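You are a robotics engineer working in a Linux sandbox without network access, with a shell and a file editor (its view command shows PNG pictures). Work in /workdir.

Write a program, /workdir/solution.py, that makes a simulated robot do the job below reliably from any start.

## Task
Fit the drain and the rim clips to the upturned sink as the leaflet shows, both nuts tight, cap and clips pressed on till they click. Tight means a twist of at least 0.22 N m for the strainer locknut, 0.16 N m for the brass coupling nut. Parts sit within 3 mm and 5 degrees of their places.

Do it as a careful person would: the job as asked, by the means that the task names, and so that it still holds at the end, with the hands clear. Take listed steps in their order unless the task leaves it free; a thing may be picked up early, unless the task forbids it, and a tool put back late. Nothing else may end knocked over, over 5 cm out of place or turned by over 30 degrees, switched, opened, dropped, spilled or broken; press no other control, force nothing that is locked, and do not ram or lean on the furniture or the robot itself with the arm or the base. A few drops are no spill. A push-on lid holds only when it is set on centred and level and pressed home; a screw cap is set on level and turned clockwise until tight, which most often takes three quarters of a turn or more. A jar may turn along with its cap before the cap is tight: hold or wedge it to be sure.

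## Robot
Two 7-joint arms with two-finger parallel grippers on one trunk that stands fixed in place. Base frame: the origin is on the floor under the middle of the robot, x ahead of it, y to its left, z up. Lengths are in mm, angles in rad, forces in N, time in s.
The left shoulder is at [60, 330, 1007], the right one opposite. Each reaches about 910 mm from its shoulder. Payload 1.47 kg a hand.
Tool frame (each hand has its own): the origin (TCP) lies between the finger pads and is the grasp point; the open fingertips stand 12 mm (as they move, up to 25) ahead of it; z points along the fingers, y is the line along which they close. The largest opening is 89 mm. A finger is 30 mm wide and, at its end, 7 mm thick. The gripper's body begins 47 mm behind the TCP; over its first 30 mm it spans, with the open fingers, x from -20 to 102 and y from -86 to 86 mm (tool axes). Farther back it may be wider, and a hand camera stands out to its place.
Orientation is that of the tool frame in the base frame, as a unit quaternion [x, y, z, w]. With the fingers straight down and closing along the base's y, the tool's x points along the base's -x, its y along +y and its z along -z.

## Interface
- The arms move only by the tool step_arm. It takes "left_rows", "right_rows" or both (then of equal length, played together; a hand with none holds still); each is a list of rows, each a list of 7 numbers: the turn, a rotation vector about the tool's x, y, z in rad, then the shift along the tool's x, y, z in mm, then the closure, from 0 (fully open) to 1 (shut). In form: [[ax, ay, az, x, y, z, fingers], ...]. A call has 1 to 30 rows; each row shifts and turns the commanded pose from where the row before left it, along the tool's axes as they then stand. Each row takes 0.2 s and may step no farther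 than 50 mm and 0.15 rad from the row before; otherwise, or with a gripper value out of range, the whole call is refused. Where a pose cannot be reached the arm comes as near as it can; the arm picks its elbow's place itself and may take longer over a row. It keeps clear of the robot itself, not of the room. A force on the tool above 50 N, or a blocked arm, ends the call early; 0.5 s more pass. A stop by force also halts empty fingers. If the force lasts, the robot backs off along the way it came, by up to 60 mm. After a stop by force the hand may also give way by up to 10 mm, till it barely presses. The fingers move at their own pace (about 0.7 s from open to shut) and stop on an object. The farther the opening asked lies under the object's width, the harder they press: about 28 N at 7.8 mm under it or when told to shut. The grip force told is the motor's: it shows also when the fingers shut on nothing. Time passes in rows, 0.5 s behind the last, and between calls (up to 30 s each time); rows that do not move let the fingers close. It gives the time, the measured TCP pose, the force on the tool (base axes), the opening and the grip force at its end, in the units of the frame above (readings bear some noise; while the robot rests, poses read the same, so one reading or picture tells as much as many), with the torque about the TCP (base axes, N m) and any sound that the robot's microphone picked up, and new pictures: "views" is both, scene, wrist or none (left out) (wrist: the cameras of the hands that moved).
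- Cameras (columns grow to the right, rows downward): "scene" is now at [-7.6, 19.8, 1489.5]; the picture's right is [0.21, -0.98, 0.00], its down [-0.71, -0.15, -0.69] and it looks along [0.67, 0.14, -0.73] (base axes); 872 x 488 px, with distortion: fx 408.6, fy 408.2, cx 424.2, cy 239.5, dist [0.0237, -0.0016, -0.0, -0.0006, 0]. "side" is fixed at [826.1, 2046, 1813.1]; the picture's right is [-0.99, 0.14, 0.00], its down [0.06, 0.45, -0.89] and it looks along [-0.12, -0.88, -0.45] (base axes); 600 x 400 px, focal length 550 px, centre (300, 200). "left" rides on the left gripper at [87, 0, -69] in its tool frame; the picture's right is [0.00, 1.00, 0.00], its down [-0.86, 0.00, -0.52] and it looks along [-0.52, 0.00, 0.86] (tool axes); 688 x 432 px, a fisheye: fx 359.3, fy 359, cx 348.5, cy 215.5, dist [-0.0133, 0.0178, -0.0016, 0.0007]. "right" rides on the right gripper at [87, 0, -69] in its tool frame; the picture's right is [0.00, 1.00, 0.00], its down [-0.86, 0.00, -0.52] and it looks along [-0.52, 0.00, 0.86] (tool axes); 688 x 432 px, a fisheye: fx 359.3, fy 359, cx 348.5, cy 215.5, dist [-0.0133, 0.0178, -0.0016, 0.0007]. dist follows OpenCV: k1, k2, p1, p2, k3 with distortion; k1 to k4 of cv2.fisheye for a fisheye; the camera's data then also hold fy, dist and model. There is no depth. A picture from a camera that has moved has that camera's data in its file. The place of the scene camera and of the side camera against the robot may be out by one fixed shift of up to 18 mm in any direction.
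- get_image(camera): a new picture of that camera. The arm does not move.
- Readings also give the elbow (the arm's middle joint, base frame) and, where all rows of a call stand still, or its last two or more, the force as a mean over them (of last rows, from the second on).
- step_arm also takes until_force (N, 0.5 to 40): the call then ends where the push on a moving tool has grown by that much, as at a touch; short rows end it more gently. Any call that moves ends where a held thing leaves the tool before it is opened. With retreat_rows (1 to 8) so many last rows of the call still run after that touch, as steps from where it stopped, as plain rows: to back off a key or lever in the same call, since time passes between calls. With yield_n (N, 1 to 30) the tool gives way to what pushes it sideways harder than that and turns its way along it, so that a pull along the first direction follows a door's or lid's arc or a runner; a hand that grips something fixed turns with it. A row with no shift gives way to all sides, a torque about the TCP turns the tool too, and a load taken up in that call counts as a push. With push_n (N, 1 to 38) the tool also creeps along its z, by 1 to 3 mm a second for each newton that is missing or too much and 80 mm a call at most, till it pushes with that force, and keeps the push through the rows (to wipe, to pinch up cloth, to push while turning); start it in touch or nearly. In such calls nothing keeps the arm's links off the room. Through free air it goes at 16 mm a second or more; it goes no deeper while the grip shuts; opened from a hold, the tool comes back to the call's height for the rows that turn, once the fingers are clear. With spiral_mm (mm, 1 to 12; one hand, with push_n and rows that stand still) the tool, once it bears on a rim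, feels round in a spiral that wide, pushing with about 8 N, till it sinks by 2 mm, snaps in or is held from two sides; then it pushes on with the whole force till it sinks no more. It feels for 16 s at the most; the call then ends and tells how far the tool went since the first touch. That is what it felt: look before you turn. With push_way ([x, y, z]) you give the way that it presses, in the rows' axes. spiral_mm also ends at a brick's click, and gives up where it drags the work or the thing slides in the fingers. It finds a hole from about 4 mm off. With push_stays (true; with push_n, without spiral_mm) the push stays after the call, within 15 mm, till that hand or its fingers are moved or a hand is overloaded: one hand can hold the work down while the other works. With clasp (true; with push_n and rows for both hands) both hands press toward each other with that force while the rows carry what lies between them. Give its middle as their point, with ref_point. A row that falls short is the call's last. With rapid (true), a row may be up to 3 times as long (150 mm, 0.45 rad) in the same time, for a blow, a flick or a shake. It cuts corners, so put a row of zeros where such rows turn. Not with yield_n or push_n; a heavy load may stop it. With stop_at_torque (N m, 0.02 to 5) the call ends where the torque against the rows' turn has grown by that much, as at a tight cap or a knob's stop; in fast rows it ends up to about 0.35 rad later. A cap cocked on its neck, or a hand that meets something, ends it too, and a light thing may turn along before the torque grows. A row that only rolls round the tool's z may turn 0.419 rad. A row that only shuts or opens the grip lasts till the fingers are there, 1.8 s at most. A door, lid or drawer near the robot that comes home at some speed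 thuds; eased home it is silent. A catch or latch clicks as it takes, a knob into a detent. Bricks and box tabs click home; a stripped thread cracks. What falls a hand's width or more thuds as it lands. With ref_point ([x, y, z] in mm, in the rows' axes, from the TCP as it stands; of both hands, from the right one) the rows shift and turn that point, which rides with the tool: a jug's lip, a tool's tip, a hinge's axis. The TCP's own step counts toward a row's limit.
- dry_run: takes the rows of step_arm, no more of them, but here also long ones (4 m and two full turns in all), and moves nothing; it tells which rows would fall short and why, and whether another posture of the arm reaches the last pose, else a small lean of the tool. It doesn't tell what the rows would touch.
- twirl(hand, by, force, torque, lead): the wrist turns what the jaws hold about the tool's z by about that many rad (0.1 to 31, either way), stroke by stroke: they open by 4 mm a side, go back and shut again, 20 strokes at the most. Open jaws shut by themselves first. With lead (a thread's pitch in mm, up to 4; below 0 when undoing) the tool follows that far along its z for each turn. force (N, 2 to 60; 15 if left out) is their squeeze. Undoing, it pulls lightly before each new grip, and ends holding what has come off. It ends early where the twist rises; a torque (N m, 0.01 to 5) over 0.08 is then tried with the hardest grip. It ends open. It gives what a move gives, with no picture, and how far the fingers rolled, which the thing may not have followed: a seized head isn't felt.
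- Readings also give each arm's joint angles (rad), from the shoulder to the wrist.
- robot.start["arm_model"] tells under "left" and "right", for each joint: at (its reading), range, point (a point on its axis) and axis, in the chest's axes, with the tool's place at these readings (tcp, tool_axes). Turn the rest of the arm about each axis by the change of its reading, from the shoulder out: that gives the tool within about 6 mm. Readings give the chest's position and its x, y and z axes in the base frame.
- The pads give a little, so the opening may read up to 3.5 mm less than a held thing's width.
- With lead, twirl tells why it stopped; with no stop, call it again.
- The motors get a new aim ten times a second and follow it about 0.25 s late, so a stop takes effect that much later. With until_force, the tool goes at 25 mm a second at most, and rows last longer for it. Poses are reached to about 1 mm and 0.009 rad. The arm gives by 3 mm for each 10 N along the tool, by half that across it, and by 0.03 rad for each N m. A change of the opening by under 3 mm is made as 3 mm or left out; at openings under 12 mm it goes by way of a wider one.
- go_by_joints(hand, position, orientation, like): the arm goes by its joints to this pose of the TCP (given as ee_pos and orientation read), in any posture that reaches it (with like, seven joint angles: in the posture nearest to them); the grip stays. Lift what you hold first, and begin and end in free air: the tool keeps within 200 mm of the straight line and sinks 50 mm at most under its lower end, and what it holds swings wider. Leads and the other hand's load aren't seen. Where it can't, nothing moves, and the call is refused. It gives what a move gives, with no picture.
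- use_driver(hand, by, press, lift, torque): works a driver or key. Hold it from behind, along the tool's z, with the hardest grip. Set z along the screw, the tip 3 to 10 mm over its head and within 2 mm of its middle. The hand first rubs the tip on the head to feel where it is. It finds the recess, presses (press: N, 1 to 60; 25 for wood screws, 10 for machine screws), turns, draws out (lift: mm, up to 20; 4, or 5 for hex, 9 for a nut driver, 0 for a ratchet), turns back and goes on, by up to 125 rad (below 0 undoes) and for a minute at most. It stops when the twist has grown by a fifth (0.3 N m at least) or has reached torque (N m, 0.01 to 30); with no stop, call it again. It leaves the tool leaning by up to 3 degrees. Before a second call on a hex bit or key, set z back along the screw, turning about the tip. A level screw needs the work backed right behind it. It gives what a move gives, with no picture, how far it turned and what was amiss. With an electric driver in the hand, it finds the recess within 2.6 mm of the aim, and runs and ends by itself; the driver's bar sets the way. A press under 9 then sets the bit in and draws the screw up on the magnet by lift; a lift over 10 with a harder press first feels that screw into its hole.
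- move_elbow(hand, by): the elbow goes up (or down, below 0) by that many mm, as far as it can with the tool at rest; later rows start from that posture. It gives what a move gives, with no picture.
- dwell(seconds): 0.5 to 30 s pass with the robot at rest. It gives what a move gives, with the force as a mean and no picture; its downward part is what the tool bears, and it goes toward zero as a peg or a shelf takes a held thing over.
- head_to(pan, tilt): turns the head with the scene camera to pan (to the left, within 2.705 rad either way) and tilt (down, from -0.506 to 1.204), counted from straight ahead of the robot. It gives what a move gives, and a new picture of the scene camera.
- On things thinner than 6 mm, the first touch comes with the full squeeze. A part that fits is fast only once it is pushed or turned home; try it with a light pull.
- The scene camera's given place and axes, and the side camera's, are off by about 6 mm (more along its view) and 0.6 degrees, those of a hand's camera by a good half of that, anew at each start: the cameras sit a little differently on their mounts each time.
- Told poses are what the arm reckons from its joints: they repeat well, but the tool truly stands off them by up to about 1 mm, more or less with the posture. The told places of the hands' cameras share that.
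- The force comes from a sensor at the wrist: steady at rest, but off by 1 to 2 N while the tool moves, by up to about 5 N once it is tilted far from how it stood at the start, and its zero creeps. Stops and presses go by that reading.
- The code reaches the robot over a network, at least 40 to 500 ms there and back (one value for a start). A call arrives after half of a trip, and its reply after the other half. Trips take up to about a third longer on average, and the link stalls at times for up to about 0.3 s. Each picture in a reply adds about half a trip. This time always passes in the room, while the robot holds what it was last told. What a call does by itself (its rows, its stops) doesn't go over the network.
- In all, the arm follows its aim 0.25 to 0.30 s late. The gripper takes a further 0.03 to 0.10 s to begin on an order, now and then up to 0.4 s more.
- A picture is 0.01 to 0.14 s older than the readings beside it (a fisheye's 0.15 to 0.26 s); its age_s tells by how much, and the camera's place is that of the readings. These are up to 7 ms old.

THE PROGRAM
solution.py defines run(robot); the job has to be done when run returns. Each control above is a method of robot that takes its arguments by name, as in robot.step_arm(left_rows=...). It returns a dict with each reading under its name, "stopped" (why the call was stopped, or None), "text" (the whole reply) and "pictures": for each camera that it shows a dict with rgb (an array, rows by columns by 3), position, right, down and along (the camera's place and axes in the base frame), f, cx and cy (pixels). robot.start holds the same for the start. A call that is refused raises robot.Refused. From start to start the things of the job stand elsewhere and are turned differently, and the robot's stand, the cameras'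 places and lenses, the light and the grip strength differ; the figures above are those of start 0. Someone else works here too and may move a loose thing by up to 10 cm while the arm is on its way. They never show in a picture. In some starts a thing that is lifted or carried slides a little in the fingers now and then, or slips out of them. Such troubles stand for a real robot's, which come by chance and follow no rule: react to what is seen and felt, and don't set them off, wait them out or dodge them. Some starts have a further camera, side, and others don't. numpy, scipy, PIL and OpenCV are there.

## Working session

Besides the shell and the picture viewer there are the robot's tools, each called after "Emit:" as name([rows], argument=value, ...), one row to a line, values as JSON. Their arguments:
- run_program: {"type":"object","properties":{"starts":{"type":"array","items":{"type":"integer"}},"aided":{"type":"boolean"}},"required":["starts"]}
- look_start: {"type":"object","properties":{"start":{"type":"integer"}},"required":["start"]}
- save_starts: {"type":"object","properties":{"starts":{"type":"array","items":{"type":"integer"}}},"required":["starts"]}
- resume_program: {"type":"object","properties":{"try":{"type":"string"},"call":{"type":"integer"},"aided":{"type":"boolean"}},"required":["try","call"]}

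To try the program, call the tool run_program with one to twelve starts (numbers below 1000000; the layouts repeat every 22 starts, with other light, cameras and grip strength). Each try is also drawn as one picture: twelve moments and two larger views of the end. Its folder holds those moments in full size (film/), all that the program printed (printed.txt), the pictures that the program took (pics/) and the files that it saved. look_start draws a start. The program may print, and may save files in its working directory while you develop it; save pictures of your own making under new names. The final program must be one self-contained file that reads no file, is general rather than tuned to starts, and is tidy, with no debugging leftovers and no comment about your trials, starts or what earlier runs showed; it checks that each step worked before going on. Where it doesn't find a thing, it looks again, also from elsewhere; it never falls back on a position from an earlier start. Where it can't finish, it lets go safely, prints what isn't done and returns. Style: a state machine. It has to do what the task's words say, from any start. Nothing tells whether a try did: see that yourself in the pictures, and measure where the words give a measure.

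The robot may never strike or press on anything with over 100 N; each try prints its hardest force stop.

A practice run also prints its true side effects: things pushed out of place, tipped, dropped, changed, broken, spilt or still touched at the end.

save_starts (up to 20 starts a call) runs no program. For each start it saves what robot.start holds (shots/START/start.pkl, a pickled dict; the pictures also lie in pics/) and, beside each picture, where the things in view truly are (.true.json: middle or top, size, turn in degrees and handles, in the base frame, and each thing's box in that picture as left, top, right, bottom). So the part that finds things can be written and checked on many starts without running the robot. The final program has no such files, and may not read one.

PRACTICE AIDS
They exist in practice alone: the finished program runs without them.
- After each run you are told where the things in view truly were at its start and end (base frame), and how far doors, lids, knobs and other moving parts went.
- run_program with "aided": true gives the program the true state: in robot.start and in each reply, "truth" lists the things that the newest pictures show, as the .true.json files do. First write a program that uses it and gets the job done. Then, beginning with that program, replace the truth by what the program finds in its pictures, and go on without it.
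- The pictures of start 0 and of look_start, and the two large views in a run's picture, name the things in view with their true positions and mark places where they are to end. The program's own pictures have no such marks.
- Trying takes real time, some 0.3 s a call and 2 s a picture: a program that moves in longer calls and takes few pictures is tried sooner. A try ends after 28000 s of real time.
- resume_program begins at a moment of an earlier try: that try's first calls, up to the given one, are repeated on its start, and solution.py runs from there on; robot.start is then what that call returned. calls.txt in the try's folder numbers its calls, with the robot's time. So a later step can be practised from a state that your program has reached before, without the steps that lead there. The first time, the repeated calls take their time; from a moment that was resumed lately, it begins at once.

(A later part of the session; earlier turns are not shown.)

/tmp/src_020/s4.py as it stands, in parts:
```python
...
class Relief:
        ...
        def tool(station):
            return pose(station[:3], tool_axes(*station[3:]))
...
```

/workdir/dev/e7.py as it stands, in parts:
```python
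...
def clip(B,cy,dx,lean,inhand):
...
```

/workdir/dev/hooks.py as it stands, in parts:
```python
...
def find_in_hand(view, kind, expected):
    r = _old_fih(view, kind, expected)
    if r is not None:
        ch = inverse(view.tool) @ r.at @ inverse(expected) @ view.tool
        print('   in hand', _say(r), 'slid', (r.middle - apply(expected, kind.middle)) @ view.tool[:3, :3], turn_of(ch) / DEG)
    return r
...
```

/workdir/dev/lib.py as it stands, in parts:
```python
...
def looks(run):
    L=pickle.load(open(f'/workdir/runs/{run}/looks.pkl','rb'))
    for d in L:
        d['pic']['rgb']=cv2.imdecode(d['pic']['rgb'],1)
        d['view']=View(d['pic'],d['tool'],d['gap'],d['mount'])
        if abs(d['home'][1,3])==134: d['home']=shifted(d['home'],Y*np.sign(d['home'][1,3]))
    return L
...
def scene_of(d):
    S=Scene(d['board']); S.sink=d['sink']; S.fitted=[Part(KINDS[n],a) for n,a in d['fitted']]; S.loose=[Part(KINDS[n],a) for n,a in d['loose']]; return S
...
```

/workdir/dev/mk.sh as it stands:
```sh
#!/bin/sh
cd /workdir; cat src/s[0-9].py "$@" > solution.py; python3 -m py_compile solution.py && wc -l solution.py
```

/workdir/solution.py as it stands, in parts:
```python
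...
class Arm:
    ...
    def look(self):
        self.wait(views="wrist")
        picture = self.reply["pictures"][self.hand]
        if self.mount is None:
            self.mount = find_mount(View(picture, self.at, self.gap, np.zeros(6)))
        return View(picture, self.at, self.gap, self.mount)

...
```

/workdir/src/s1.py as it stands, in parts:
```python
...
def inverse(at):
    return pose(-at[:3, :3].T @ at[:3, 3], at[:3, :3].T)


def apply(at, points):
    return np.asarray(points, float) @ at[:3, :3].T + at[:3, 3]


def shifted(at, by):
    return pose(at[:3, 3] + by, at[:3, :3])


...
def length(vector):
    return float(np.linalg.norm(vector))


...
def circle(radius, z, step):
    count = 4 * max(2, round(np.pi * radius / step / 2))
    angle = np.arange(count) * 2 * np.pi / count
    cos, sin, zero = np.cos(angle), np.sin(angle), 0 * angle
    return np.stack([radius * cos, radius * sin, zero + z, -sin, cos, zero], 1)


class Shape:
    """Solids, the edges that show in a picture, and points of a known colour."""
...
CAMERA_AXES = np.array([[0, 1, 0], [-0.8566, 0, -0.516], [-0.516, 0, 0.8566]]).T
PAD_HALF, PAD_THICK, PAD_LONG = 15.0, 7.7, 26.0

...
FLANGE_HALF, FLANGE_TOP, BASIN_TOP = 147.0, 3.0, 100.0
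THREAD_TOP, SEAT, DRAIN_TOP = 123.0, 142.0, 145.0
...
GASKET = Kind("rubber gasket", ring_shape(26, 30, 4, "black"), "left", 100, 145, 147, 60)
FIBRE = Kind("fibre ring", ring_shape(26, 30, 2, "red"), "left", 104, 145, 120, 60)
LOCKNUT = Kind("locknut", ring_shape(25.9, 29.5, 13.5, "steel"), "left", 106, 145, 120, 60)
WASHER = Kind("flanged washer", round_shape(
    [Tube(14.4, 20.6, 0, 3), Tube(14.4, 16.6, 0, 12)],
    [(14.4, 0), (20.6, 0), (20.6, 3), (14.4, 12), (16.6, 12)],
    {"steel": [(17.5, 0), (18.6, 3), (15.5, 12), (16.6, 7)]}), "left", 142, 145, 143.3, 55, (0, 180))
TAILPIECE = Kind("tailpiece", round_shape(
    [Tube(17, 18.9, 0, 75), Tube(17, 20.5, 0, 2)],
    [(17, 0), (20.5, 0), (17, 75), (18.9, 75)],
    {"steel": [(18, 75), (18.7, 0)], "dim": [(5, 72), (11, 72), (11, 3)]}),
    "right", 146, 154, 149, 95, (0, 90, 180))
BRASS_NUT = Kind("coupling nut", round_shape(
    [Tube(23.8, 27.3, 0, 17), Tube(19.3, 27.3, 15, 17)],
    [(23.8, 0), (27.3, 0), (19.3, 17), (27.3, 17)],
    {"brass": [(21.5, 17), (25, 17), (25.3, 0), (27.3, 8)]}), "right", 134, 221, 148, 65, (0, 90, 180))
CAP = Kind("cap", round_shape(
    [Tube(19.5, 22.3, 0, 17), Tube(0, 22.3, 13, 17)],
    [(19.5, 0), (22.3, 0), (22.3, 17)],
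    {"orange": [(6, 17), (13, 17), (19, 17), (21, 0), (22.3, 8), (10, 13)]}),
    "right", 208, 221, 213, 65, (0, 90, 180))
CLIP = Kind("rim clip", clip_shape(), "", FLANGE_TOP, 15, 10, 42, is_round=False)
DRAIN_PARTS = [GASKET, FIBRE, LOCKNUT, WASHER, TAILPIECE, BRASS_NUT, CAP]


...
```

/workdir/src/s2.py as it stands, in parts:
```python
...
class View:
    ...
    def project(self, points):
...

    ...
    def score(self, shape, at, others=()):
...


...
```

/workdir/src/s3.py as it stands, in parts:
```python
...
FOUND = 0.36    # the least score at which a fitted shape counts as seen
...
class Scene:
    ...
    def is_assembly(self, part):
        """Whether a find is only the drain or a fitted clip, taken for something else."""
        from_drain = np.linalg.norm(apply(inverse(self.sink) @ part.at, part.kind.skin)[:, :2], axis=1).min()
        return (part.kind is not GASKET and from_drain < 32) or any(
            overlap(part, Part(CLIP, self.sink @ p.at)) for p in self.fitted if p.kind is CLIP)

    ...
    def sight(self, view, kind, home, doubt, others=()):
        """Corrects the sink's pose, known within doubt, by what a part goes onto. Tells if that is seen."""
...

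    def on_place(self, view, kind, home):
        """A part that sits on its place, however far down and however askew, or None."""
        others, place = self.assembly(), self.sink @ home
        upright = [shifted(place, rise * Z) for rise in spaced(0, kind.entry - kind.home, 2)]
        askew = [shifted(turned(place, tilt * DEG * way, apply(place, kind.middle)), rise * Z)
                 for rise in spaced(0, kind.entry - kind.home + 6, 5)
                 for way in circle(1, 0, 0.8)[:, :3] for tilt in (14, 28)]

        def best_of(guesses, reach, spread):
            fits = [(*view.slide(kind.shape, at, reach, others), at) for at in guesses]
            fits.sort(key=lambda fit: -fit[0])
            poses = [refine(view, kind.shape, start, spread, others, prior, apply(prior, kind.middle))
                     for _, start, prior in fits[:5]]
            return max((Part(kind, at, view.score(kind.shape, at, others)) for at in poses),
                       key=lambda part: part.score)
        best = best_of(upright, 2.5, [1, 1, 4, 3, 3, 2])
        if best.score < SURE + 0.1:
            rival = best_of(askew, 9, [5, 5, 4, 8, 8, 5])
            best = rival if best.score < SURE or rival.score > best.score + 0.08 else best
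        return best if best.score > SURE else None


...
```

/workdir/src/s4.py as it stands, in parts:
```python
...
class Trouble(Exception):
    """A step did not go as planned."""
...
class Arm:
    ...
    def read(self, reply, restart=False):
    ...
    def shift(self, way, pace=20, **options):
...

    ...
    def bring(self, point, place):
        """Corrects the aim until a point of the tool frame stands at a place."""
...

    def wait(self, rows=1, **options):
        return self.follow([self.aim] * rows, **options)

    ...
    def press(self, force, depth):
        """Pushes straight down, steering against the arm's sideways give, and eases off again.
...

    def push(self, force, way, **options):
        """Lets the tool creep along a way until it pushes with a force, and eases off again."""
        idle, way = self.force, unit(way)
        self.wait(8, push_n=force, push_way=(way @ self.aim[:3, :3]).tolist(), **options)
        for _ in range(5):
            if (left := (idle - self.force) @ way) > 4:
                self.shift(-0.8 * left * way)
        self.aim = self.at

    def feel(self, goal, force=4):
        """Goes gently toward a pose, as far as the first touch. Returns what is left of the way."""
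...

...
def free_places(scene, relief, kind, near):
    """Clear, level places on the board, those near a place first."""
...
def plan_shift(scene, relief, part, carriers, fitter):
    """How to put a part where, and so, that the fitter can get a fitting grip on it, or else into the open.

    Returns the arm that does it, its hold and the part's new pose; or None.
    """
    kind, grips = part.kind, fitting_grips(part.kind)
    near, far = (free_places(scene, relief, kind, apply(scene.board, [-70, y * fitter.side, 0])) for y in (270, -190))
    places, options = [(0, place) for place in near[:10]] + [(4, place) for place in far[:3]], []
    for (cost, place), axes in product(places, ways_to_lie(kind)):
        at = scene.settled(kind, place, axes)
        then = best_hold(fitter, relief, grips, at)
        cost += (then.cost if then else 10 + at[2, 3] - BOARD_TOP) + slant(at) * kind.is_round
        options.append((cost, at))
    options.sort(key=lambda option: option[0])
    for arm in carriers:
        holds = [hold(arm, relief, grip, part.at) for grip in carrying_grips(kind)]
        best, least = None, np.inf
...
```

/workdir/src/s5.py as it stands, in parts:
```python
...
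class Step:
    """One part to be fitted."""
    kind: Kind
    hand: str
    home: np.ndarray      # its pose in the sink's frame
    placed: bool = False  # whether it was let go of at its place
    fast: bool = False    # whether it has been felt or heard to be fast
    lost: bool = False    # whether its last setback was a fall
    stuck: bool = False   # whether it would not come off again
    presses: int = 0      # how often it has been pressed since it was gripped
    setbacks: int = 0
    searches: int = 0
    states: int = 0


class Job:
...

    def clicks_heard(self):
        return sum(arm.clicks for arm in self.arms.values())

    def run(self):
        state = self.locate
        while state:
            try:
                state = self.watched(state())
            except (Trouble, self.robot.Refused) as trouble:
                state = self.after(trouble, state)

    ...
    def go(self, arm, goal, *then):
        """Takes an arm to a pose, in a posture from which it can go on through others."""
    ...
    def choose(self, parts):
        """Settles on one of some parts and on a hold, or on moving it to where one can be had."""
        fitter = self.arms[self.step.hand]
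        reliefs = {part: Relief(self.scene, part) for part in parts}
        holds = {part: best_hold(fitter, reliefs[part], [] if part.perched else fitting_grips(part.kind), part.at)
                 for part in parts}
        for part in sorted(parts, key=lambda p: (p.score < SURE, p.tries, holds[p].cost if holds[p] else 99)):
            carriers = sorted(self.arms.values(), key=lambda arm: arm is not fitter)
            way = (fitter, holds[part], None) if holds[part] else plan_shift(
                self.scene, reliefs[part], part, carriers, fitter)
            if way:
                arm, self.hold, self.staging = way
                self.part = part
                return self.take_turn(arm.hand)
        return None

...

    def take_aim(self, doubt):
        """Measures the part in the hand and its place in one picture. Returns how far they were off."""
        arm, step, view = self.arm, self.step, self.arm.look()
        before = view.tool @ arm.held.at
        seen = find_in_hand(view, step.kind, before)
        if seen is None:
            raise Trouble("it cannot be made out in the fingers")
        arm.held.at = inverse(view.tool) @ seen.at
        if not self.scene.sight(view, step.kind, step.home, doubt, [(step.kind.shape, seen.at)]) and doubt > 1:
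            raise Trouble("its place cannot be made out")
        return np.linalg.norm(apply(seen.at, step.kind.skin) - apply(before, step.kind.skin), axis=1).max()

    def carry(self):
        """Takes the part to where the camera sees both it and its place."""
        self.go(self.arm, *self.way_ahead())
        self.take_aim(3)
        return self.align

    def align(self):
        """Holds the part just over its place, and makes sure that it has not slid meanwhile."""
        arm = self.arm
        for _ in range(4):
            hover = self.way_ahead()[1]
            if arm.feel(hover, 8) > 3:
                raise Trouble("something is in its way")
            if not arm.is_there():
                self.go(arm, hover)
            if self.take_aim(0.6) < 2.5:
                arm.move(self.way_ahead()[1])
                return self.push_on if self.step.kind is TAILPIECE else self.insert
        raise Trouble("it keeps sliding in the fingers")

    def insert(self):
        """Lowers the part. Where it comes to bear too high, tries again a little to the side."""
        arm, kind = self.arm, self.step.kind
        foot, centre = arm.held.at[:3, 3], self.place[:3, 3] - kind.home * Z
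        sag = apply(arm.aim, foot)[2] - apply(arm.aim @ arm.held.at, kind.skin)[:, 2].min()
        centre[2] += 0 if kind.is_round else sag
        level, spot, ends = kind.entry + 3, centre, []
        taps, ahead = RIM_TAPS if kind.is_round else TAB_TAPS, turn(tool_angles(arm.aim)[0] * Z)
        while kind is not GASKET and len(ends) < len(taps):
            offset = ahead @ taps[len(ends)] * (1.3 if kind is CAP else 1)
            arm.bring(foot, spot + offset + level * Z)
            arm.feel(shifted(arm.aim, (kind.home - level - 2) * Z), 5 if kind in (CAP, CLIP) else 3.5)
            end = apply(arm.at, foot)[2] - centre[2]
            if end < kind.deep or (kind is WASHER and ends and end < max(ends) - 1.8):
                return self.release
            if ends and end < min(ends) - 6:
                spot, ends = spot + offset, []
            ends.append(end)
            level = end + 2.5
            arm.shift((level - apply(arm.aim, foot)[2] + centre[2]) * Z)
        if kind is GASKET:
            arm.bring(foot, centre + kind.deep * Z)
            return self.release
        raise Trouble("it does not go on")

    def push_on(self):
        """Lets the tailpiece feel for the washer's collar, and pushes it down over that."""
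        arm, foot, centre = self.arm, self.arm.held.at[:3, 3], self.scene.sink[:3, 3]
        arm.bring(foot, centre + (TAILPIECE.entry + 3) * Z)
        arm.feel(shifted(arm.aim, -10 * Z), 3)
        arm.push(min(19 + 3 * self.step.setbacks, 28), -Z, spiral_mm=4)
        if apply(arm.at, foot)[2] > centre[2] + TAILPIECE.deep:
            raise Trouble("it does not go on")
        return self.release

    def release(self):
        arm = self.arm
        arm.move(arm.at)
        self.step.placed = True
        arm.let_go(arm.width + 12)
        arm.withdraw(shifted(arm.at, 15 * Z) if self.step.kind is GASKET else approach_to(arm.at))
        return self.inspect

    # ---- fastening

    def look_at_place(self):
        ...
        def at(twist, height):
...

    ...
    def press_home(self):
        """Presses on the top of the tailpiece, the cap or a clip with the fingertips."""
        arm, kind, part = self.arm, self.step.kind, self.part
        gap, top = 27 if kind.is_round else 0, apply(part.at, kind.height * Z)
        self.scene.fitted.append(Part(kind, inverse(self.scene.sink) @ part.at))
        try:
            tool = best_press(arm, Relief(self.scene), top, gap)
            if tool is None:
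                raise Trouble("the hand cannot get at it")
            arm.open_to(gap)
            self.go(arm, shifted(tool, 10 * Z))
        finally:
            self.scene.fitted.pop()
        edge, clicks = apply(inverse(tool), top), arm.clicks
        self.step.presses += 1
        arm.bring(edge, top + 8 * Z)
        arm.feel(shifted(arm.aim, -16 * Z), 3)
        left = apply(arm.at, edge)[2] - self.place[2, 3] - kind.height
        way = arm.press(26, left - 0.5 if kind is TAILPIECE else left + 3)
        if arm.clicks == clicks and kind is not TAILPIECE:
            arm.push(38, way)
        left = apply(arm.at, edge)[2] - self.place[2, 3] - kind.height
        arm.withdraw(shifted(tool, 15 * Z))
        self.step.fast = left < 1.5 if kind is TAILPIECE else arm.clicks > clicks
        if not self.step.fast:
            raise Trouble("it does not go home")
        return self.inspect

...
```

View /tmp/a.png

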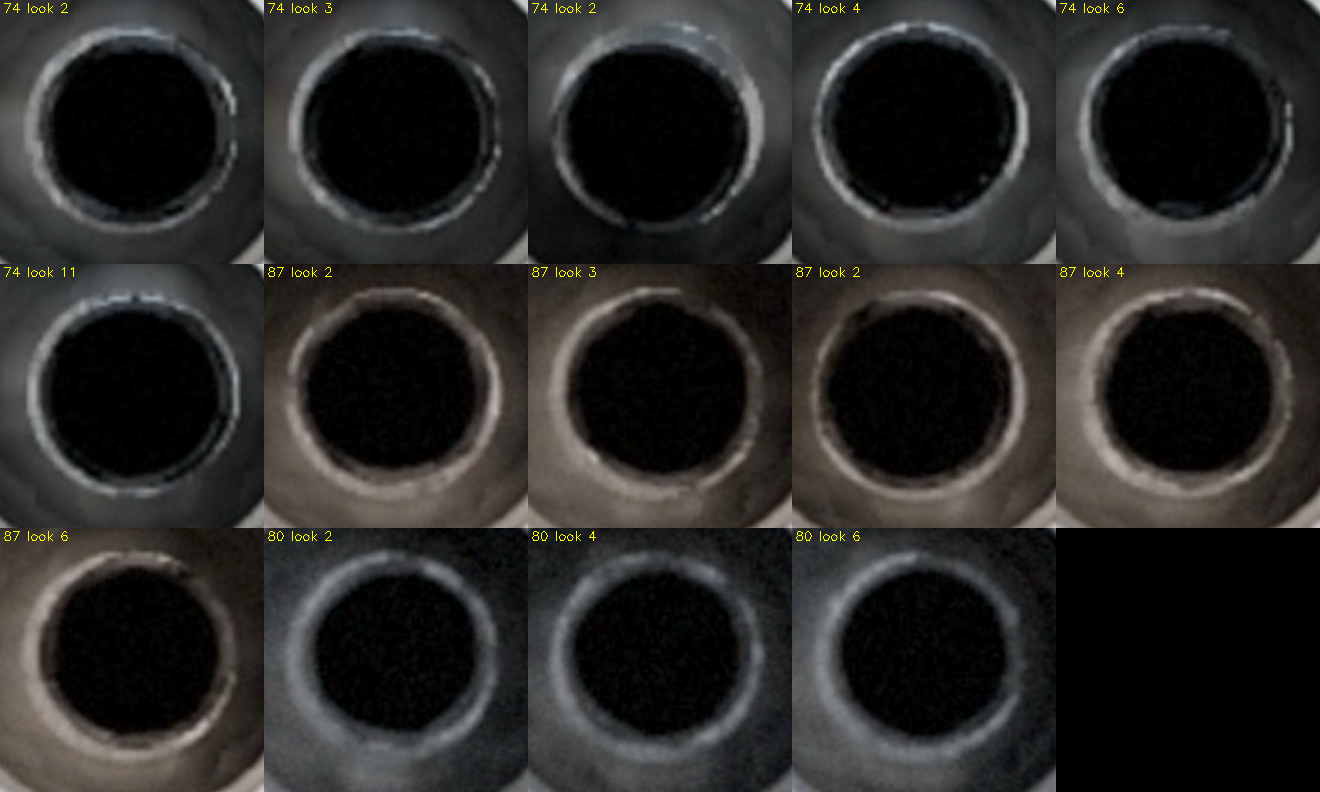

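```bash
cd /workdir; cat > /tmp/v5.py <<'EOF'
import sys; sys.path.insert(0,'/workdir/dev')
from lib import *
def find_bore(view, place, top, w):
    spokes, grey = circle(1, 0, 0.1)[:, :3], cv2.GaussianBlur(view.image.mean(2), (0, 0), 0.6)
    def shade(middles, radius):
        pixels = view.project(middles[:, None] + radius * spokes).astype(np.float32)
        return cv2.remap(grey, pixels[..., 0], pixels[..., 1], cv2.INTER_LINEAR)
    black=np.median(shade(place[None],8))
    for step in (0.4, 0.1):
        middles = place + step * np.array(list(product(range(-8, 9), range(-8, 9), [0])))
        inside, outside = (np.clip(shade(middles, 14.4 + side)-black, 0, top).mean(1)/top for side in (-w, w))
        place = middles[(outside - inside).argmax()]
    return place, (outside - inside).max(), black
for r in ('027_start74','031_start74','028_start87','029_start87','030_start80'):
    for d in looks(r):
        if d['kind']=='tailpiece' and d['held'] is not None and (d['state']=='align' or (d['state']=='push_on' and d['n']==3)):
            v=d['view']; at=find_in_hand(v,TAILPIECE,v.tool@d['held']).at; f=at[:3,3]
            out=[]
            for top,w in ((8,0.6),(14,0.6),(14,0.9),(25,0.6)):
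                a,q,bl=find_bore(v,np.array([*f[:2],894]),top,w); out.append('%s q%.2f'%(a[:2].round(1),q))
            print(r[-2:],'z %.1f'%(f[2]-752),'%.1f'%bl,' | '.join(out),'foot in tool',apply(inverse(v.tool),f).round(1))
EOF
python3 /tmp/v5.py
```

```text
74 z 159.1 0.1 [708.7  79.6] q0.71 | [708.8  79.8] q0.74 | [708.8  79.8] q0.88 | [708.7  79.7] q0.64 foot in tool [-40.2  -0.   53.2]
74 z 157.3 0.1 [708.7  79.8] q0.76 | [708.8  79.8] q0.68 | [708.7  79.7] q0.83 | [708.8  80. ] q0.45 foot in tool [-40.4   0.3  53.1]
74 z 158.4 0.1 [708.   80.4] q0.72 | [707.8  80.2] q0.63 | [708.1  80.4] q0.78 | [707.4  79.6] q0.45 foot in tool [-40.    0.1  52.5]
74 z 157.9 0.0 [708.5  79.8] q0.73 | [708.6  79.7] q0.63 | [708.5  79.8] q0.76 | [708.5  79.3] q0.47 foot in tool [-40.1   0.1  52.6]
74 z 157.2 0.1 [708.9  79.7] q0.74 | [708.8  79.7] q0.68 | [708.9  79.7] q0.81 | [708.6  79.6] q0.47 foot in tool [-40.3   0.3  52.3]
74 z 157.7 0.1 [708.9  79.3] q0.80 | [708.9  79.3] q0.76 | [708.8  79.2] q0.87 | [708.7  79.5] q0.54 foot in tool [-41.2   0.4  52.7]
87 z 157.8 0.5 [709.4 129.7] q0.61 | [709.  129.4] q0.75 | [708.9 129.5] q0.89 | [708.8 129.5] q0.67 foot in tool [-40.7  -0.3  51.9]
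87 z 157.5 0.7 [709.1 129.3] q0.77 | [709.  129.3] q0.76 | [709.2 129.2] q0.89 | [709.  129.5] q0.60 foot in tool [-40.7  -0.2  51.9]
87 z 156.7 0.5 [709.1 129.7] q0.80 | [709.1 129.6] q0.75 | [709.2 129.6] q0.87 | [709.4 129.7] q0.51 foot in tool [-41.3  -0.7  51.9]
87 z 159.1 1.0 [709.1 129.2] q0.67 | [709.2 129.3] q0.79 | [709.2 129.4] q0.92 | [709.2 129.3] q0.76 foot in tool [-41.   -0.4  51.9]
87 z 158.5 0.7 [709.  129.4] q0.64 | [709.  129.4] q0.77 | [709.  129.5] q0.89 | [709.  129.4] q0.73 foot in tool [-41.   -0.3  51.9]
80 z 159.8 1.2 [711.3 130.4] q0.49 | [710.7 129.2] q0.57 | [710.9 129.5] q0.79 | [710.9 129.5] q0.73 foot in tool [-41.9  -0.3  52.1]
80 z 158.3 1.0 [711.1 129.2] q0.55 | [710.8 129.3] q0.71 | [710.8 129.3] q0.86 | [710.8 129.4] q0.73 foot in tool [-42.   -0.4  52.1]
80 z 157.9 0.7 [711.1 129. ] q0.70 | [711.1 129. ] q0.83 | [711.1 128.9] q0.93 | [711.1 129. ] q0.80 foot in tool [-41.9  -0.4  52.2]
```

```bash
cd /workdir; python3 - <<'EOF'
def sub(name, *pairs):
    s=open(name).read()
    for a,b in pairs:
        assert s.count(a)==1,(name,a,s.count(a))
        s=s.replace(a,b)
    open(name,'w').write(s)
sub('src/s1.py',
 ('"right", 146, 154, 149, 95, (0, 90, 180))','"right", 146, 154, 147.7, 95, (0, 90, 180))'),
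 ('DRAIN_PARTS = [GASKET, FIBRE, LOCKNUT, WASHER, TAILPIECE, BRASS_NUT, CAP]\n',
  'DRAIN_PARTS = [GASKET, FIBRE, LOCKNUT, WASHER, TAILPIECE, BRASS_NUT, CAP]\n'
  'CLINGING_WASHER = Shape([], [circle(14.4, -7, 1.5)])    # its bore, in the frame of the tailpiece\n'))
sub('src/s3.py',
 ('''        """Whether a find is only the drain or a fitted clip, taken for something else."""
        from_drain = np.linalg.norm(apply(inverse(self.sink) @ part.at, part.kind.skin)[:, :2], axis=1).min()
        return (part.kind is not GASKET and from_drain < 32) or any(
''','''        """Whether a find is only the drain, the basin's round shoulder or a fitted clip."""
        from_drain = np.linalg.norm(apply(inverse(self.sink) @ part.at, part.kind.skin)[:, :2], axis=1).min()
        middle = apply(inverse(self.sink), part.middle)
        on_shoulder = middle[2] > BASIN_TOP / 2 and np.abs(middle[:2]).max() > 90
        return on_shoulder or (part.kind is not GASKET and from_drain < 32) or any(
'''),
 ('''    def on_place(self, view, kind, home):
''','''    def sight_down(self, view):
        """Corrects the sink's pose by the washer's bore, which shows black down a tailpiece held over it."""
        spokes, grey = circle(1, 0, 0.1)[:, :3], cv2.GaussianBlur(view.image.mean(2), (0, 0), 0.6)

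        def shades(middles, radius):
            pixels = view.project(middles[:, None] + radius * spokes).astype(np.float32)
            return cv2.remap(grey, pixels[..., 0], pixels[..., 1], cv2.INTER_LINEAR)
        before = bore = apply(self.sink, SEAT * Z)
        black = np.median(shades(bore[None], 8))
        for step in (0.4, 0.1):
            middles = bore + step * np.array(list(product(range(-8, 9), range(-8, 9), [0])))
            inside, outside = (np.clip((shades(middles, radius) - black) / 14, 0, 1).mean(1)
                               for radius in (13.5, 15.3))
            bore = middles[(outside - inside).argmax()]
        if (outside - inside).max() > FOUND:
            self.sink = shifted(self.sink, bore - before)

    def on_place(self, view, kind, home):
'''))
sub('src/s4.py',
 ('''    def push(self, force, way, **options):''','''    def push(self, force, way):'''),
 ('''push_way=(way @ self.aim[:3, :3]).tolist(), **options)''','''push_way=(way @ self.aim[:3, :3]).tolist())'''),
 ('''    def wait(self, rows=1, **options):
''','''    def ease_down(self, point, place):
        """Lowers a point of the tool frame by small steps, until it stands at a place as nearly as it can."""
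        for over in (2.5, 1, 0, 0, 0, 0, 0, 0):
            miss = place + over * Z - apply(self.at, point)
            if not over and length(miss[:2]) < 0.3 and miss[2] > -0.7:
                break
            self.shift(np.append(0.8 * miss[:2], min(miss[2], 0)))

    def wait(self, rows=1, **options):
'''))
s=open('src/s5.py').read()
i,j=s.index('    def push_on(self):'),s.index('    def release(self):')
s=s[:i]+'''    def push_on(self):
        """Centres the tailpiece on the washer's collar, and pushes it down over that in one go.

        It is not raised after a touch, as the washer would cling to it and leave its seat.
        """
        arm = self.arm
        arm.bring(arm.held.at[:3, 3], apply(self.scene.sink, (TAILPIECE.entry + 6) * Z))
        if self.take_aim(0.6) > 2:
            return self.align
        foot, collar = arm.held.at[:3, 3], apply(self.scene.sink, TAILPIECE.entry * Z)
        arm.ease_down(foot, collar + 1.5 * Z)
        arm.feel(shifted(arm.aim, -6 * Z), 3)
        for _ in range(2):
            miss = (collar - apply(arm.at, foot)) * [1, 1, 0]
            if length(miss) > 0.4:
                arm.shift(0.8 * miss)
        arm.press(22, apply(arm.at, foot)[2] - self.place[2, 3] - 0.5)
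        return self.release

'''+s[j:]
open('src/s5.py','w').write(s)
sub('src/s5.py',
 ('''    stuck: bool = False   # whether it would not come off again
''','''    stuck: bool = False   # whether it would not come off again
    paired: bool = False  # whether the washer has come along in it
'''),
 ('''        if not self.scene.sight(view, step.kind, step.home, doubt, [(step.kind.shape, seen.at)]) and doubt > 1:
            raise Trouble("its place cannot be made out")
''','''        held, is_over = [(step.kind.shape, seen.at)], doubt < 1
        if step.kind is TAILPIECE and not is_over:
            step.paired = view.score(CLINGING_WASHER, seen.at, held) > FOUND
        if step.kind is TAILPIECE and is_over:
            if not step.paired:
                self.scene.sight_down(view)
        elif not self.scene.sight(view, WASHER if step.paired else step.kind, step.home, doubt, held) and not is_over:
            raise Trouble("its place cannot be made out")
'''),
 ('''return self.push_on if self.step.kind is TAILPIECE else self.insert''',
  '''return self.push_on if self.step.kind is TAILPIECE and not self.step.paired else self.insert'''),
 ('''            if end < kind.deep or (kind is WASHER and ends and end < max(ends) - 1.8):''',
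  '''            if end < kind.deep or (kind in (WASHER, TAILPIECE) and ends and end < max(ends) - 1.8):'''),
 ('''        way = arm.press(26, left - 0.5 if kind is TAILPIECE else left + 3)
''','''        way = arm.press(22 + 6 * self.step.presses, left - 0.5) if kind is TAILPIECE else arm.press(26, left + 3)
'''))
EOF
cat > /tmp/v6.py <<'EOF'
import sys; sys.path.insert(0,'/workdir/dev')
from lib import *
for r in ('027_start74','031_start74','028_start87','029_start87','030_start80','026_start67','026_start69','026_start74','026_start80','026_start87'):
    out=[]
    for d in looks(r):
        if d['kind']=='tailpiece' and d['held'] is not None:
            v=d['view']; at=v.tool@d['held']
            if d['state']=='carry':
                at=find_in_hand(v,TAILPIECE,at).at; held=[(TAILPIECE.shape,at)]
                sc=v.score(CLINGING_WASHER,at,held); t='%.2f'%sc
                if sc>FOUND:
                    S=scene_of(d); ok=S.sight(v,WASHER,d['home'],3,held)
                    t+=' %s %s true %s'%(ok,S.sink[:2,3].round(1),[o['centre'][:2] for o in d['truth'] if 'bar sink' in o['name']])
                out.append(t)
            elif d['state']=='align' and r[:3]!='026':
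                S=scene_of(d); S.sight_down(v); out.append(str(S.sink[:2,3].round(1)))
    print(r,out)
EOF
python3 /tmp/v6.py; cat dev/smoke.py | head -60
```

```text
027_start74 ['0.14', '[708.8  79.8]']
031_start74 ['0.12', '[708.1  80.4]', '0.13', '[708.4  79.8]', '0.12', '[709.   79.7]', '0.12', '[708.7  79.2]']
028_start87 ['0.08', '[708.8 129.5]']
029_start87 ['0.09', '[709.2 129.7]', '0.05', '[709.2 129.4]', '0.05', '[709.  129.6]']
030_start80 ['0.11', '[711.  129.5]', '0.10', '[710.8 129.3]', '0.10', '[711.  128.9]']
026_start67 ['0.02', '0.03', '0.60 True [706.  131.9] true [[708.0, 131.0]]', '0.76 True [706.8 130.5] true [[708.0, 131.0]]', '0.76 True [706.1 131.7] true [[708.0, 131.0]]', '0.77 True [706.3 131.7] true [[708.0, 131.0]]']
026_start69 ['0.02', '0.83 True [707.3  80.6] true [[708.0, 82.0]]', '0.77 True [706.9  78.6] true [[708.0, 78.0]]', '0.76 True [706.7  77.7] true [[709.0, 78.0]]', '0.82 True [706.8  78. ] true [[709.0, 78.0]]', '0.78 True [706.9  76.7] true [[709.0, 78.0]]']
026_start74 ['0.04', '0.77 True [705.8  79.9] true [[708.0, 82.0]]', '0.33']
026_start80 ['0.06', '0.78 True [710.  130.1] true [[710.0, 132.0]]', '0.78 True [707.9 125.8] true [[708.0, 128.0]]']
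026_start87 ['0.06', '0.01', '0.81 True [706.9 128.9] true [[708.0, 129.0]]']
exec(open('/workdir/dev/lib.py').read())
class Fake:
    class Refused(Exception): pass
    def __init__(s,n):
        s.start=pickle.load(open(f'/workdir/shots/{n}/start.pkl','rb')); s.t=0; s.calls=0; s.minslack=1e9
        s.T={h:pose(s.start[h+'_ee_pos'],Rotation.from_quat(s.start[h+'_orientation']).as_matrix()) for h in('left','right')}; s.g={h:88.8 for h in s.T}; s.n=0; s.q={h:np.array(s.start[h+'_joint angles']) for h in s.T}; s.least=9; s.swings=[]
    def reply(s,stopped=None,text=''):
        s.calls+=1; r={'stopped':stopped,'text':text,'time_s':s.t}
        for h,T in s.T.items():
            r.update({h+'_ee_pos':T[:3,3],h+'_orientation':Rotation.from_matrix(T[:3,:3]).as_quat(),h+'_contact_force':[0,0,0],h+'_joint angles':s.q[h],h+'_finger_gap':s.g[h]})
        return r
    def go_by_joints(s,hand,position,orientation,like): s.T[hand]=pose(position,Rotation.from_quat(orientation).as_matrix()); s.t+=4; s.q[hand]=np.array(like); s.swings.append(J.name+(':'+J.step.kind.name[:4] if J.steps else '')+('*' if J.arms[hand].held else '')); return s.reply()
    def twirl(s,hand,**k): s.t+=100; s.T[hand]=shifted(s.T[hand],-Z*0); return s.reply('torque')
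    def step_arm(s,left_rows=None,right_rows=None,ref_point=(0,0,0),rapid=False,**k):
        h='left' if left_rows else 'right'; rows=left_rows or right_rows; assert 1<=len(rows)<=30; import json; json.dumps([rows,k,list(ref_point)]); a=J.arms[h]
        for r in rows:
            st=pose(np.add(r[3:6],ref_point),turn(r[:3]))@pose(-np.array(ref_point,float)); m=3 if rapid else 1
            assert length(st[:3,3])<=50*m and length(r[:3])<=0.15*m,(r,J.name); s.t+=0.2
            if J.name=='wind_nut': s.T[h]=s.T[h]@st; continue
            q,lw=a.chain.reach(s.q[h],s.T[h]@st); q,lw=a.chain.reach(q,s.T[h]@st); s.least=min(s.least,lw)
            if lw<0: print('   short',J.name,J.step.kind.name if J.steps else '',h,q,lw); continue
            s.T[h]=s.T[h]@st; s.q[h]=q
            sl=a.slack(s.T[h])
            if sl<0: print('   slack %.0f'%sl,J.name,J.step.kind.name if J.steps else '')
            if J.name in('carry','search','approach','set_down','finish','plan') and J.scene.loose:
                pass
        s.t+=0.65; g=88.8*(1-rows[-1][6]); s.g[h]=g if not s.width or g>s.width else s.width
        if 'stop_at_torque' in k: s.n+=1; return s.reply('torque' if s.n>8 or J.name=='wind_locknut' else None)
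        return s.reply(text='heard: snap' if 'push_n' in k and J.name=='press_home' else '')
    width=0
for n in eval(sys.argv[1]):
    TS=truth_scene(n); F=Fake(n); J=Job(F); t0=time.time()
    Arm.look=lambda s: (s.wait(),type('V',(),{'tool':s.at}))[1]
    find_sink=lambda v: TS.sink
    def survey(s,view,kinds,sites,tipped):
        for p in TS.loose:
            if p.kind in kinds and min(np.linalg.norm(sites[:,:2]-p.middle[:2],axis=1))<30 and p not in s.loose and not getattr(p,'seen',0): s.loose.append(p); p.seen=1
    Scene.survey=survey; Scene.study=lambda s,v,p:p; Scene.sight=lambda *a:True
    Scene.on_place=lambda s,v,k,h:Part(k,shifted(s.sink@h,Z*(0 if J.step.fast or k in(WASHER,FIBRE) else 3)))
    find_in_hand=lambda v,k,e:Part(k,e)
    if not hasattr(Arm,'oshut'): Arm.oshut=Arm.shut; Arm.olet=Arm.let_go; Arm.ofeel=Arm.feel
    def shut(s,w): F.width=w; s.oshut(w)
    def let(s,g): F.width=0; s.olet(g)
    def feel(s,goal,force=4):
        return s.ofeel(goal,force)
    Arm.shut,Arm.let_go,Arm.feel=shut,let,feel; Arm.press=lambda s,f,d:-Z
    state=J.locate; log=[]
    while state:
        J.name=state.__name__; log.append('%s %.0f'%(J.name,F.t))
        try: state=state()
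        except Trouble as e: state=J.after(e,state)
    if len(sys.argv)>2: print(', '.join(log))
    print(n,'sim %.0f calls %d cpu %.0f least %.2f'%(F.t,F.calls,time.time()-t0,F.least),*F.swings[2:],flush=True)
```

```bash
cd /workdir; python3 - <<'EOF'
s=open('src/s5.py').read()
i,j=s.index('    def take_aim(self, doubt):'),s.index('    def carry(self):')
s=s[:i]+'''    def take_aim(self, is_over):
        """Measures the part in the hand and its place, from beside that or over it. Returns how far it slid."""
        arm, step, view = self.arm, self.step, self.arm.look()
        before = view.tool @ arm.held.at
        seen = find_in_hand(view, step.kind, before)
        if seen is None:
            raise Trouble("it cannot be made out in the fingers")
        arm.held.at, held = inverse(view.tool) @ seen.at, [(step.kind.shape, seen.at)]
        if not is_over:
            step.paired = step.kind is TAILPIECE and view.score(CLINGING_WASHER, seen.at, held) > FOUND
            if not self.scene.sight(view, WASHER if step.paired else step.kind, step.home, 3, held):
                raise Trouble("its place cannot be made out")
        elif step.kind is not TAILPIECE:
            self.scene.sight(view, step.kind, step.home, 0.6, held)
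        elif not step.paired:
            self.scene.sight_down(view)
        return np.linalg.norm(apply(seen.at, step.kind.skin) - apply(before, step.kind.skin), axis=1).max()

'''+s[j:]
s=s.replace('self.take_aim(3)','self.take_aim(is_over=False)').replace('self.take_aim(0.6)','self.take_aim(is_over=True)')
open('src/s5.py','w').write(s)
EOF
sed -i "s/Scene.sight=lambda \*a:True/Scene.sight=lambda *a:True; Scene.sight_down=lambda *a:None/; s/type('V',(),{'tool':s.at})/type('V',(),{'tool':s.at,'score':lambda *a:0})/" dev/smoke.py
dev/mk.sh; awk 'length>116{print FILENAME": "FNR": "length}' solution.py
python3 - <<'EOF'
import ast,re
src=open('/workdir/solution.py').read(); t=ast.parse(src)
names=set()
for n in ast.walk(t):
    if isinstance(n,(ast.FunctionDef,ast.ClassDef)): names.add(n.name)
    elif isinstance(n,ast.Name) and isinstance(n.ctx,ast.Store): names.add(n.id)
    elif isinstance(n,ast.Attribute) and isinstance(n.ctx,ast.Store): names.add(n.attr)
    elif isinstance(n,ast.alias): names.add(n.asname or n.name)
    elif isinstance(n,ast.arg): names.add(n.arg)
print('once:',[n for n in sorted(names) if len(re.findall(r'\b%s\b'%n,src))==1])
EOF
(timeout 200 python3 dev/smoke.py "[5,8]" & timeout 200 python3 dev/smoke.py "[0,13]"; wait)
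```

```text
2024 solution.py
solution.py: 1341: 118
solution.py: 1635: 117
once: ['PAD_LONG', '__post_init__']
rubber gasket fitted
fibre ring fitted
locknut fitted
flanged washer fitted
tailpiece fitted
coupling nut fitted
cap fitted
rim clip fitted
rim clip fitted
rim clip fitted
rim clip fitted
All parts are fitted.
0 sim 671 calls 350 cpu 46 least 0.51 approach:coup search:rim 
rubber gasket fitted
fibre ring fitted
locknut fitted
flanged washer fitted
tailpiece fitted
coupling nut fitted
cap fitted
rim clip fitted
rim clip fitted
rim clip fitted
rim clip fitted
All parts are fitted.
5 sim 682 calls 361 cpu 50 least 0.19 approach:coup approach:rim  approach:rim 
rubber gasket fitted
fibre ring fitted
locknut fitted
flanged washer fitted
tailpiece fitted
coupling nut fitted
cap fitted
rim clip fitted
rim clip fitted
rim clip fitted
rim clip fitted
All parts are fitted.
13 sim 683 calls 359 cpu 48 least 0.46 approach:coup finish
rubber gasket fitted
fibre ring fitted
locknut fitted
flanged washer fitted
tailpiece fitted
coupling nut fitted
cap fitted
rim clip fitted
rim clip fitted
rim clip fitted
rim clip fitted
All parts are fitted.
8 sim 650 calls 340 cpu 47 least 0.45 approach:coup approach:rim  approach:rim 
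```

```bash
cd /workdir; python3 - <<'EOF'
def sub(name, *pairs):
    s=open(name).read()
    for a,b in pairs:
        assert s.count(a)==1,(name,a,s.count(a))
        s=s.replace(a,b)
    open(name,'w').write(s)
sub('src/s1.py',("PAD_HALF, PAD_THICK, PAD_LONG = 15.0, 7.7, 26.0","PAD_HALF, PAD_THICK = 15.0, 7.7"))
sub('src/s4.py',("""    near, far = (free_places(scene, relief, kind, apply(scene.board, [-70, y * fitter.side, 0])) for y in (270, -190))
""","""    near, far = (free_places(scene, relief, kind, apply(scene.board, [-70, y * fitter.side, 0]))
                 for y in (270, -190))
"""))
sub('src/s5.py',("""            except (Trouble, self.robot.Refused) as trouble:
""","""            except (Trouble, ValueError, self.robot.Refused) as trouble:    # ValueError: a fit without edges
"""),
("""            holds = {part""","""            holds = {part""") if False else ("""    def clicks_heard(self):""","""    def clicks_heard(self):"""))
EOF
dev/mk.sh; awk 'length>115{print FNR": "$0}' solution.py; grep -c "hooks\|_LOOKS\|truth\|open(" solution.py; python3 -c "import solution"; cp solution.py /tmp/final_a.py; rm -rf /tmp/src_a; cp -r src /tmp/src_a
```

```text
2025 solution.py
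1636:         seen = self.scene.on_place(view, part.kind, self.step.home) if part.perched else self.scene.study(view, part)
0
```

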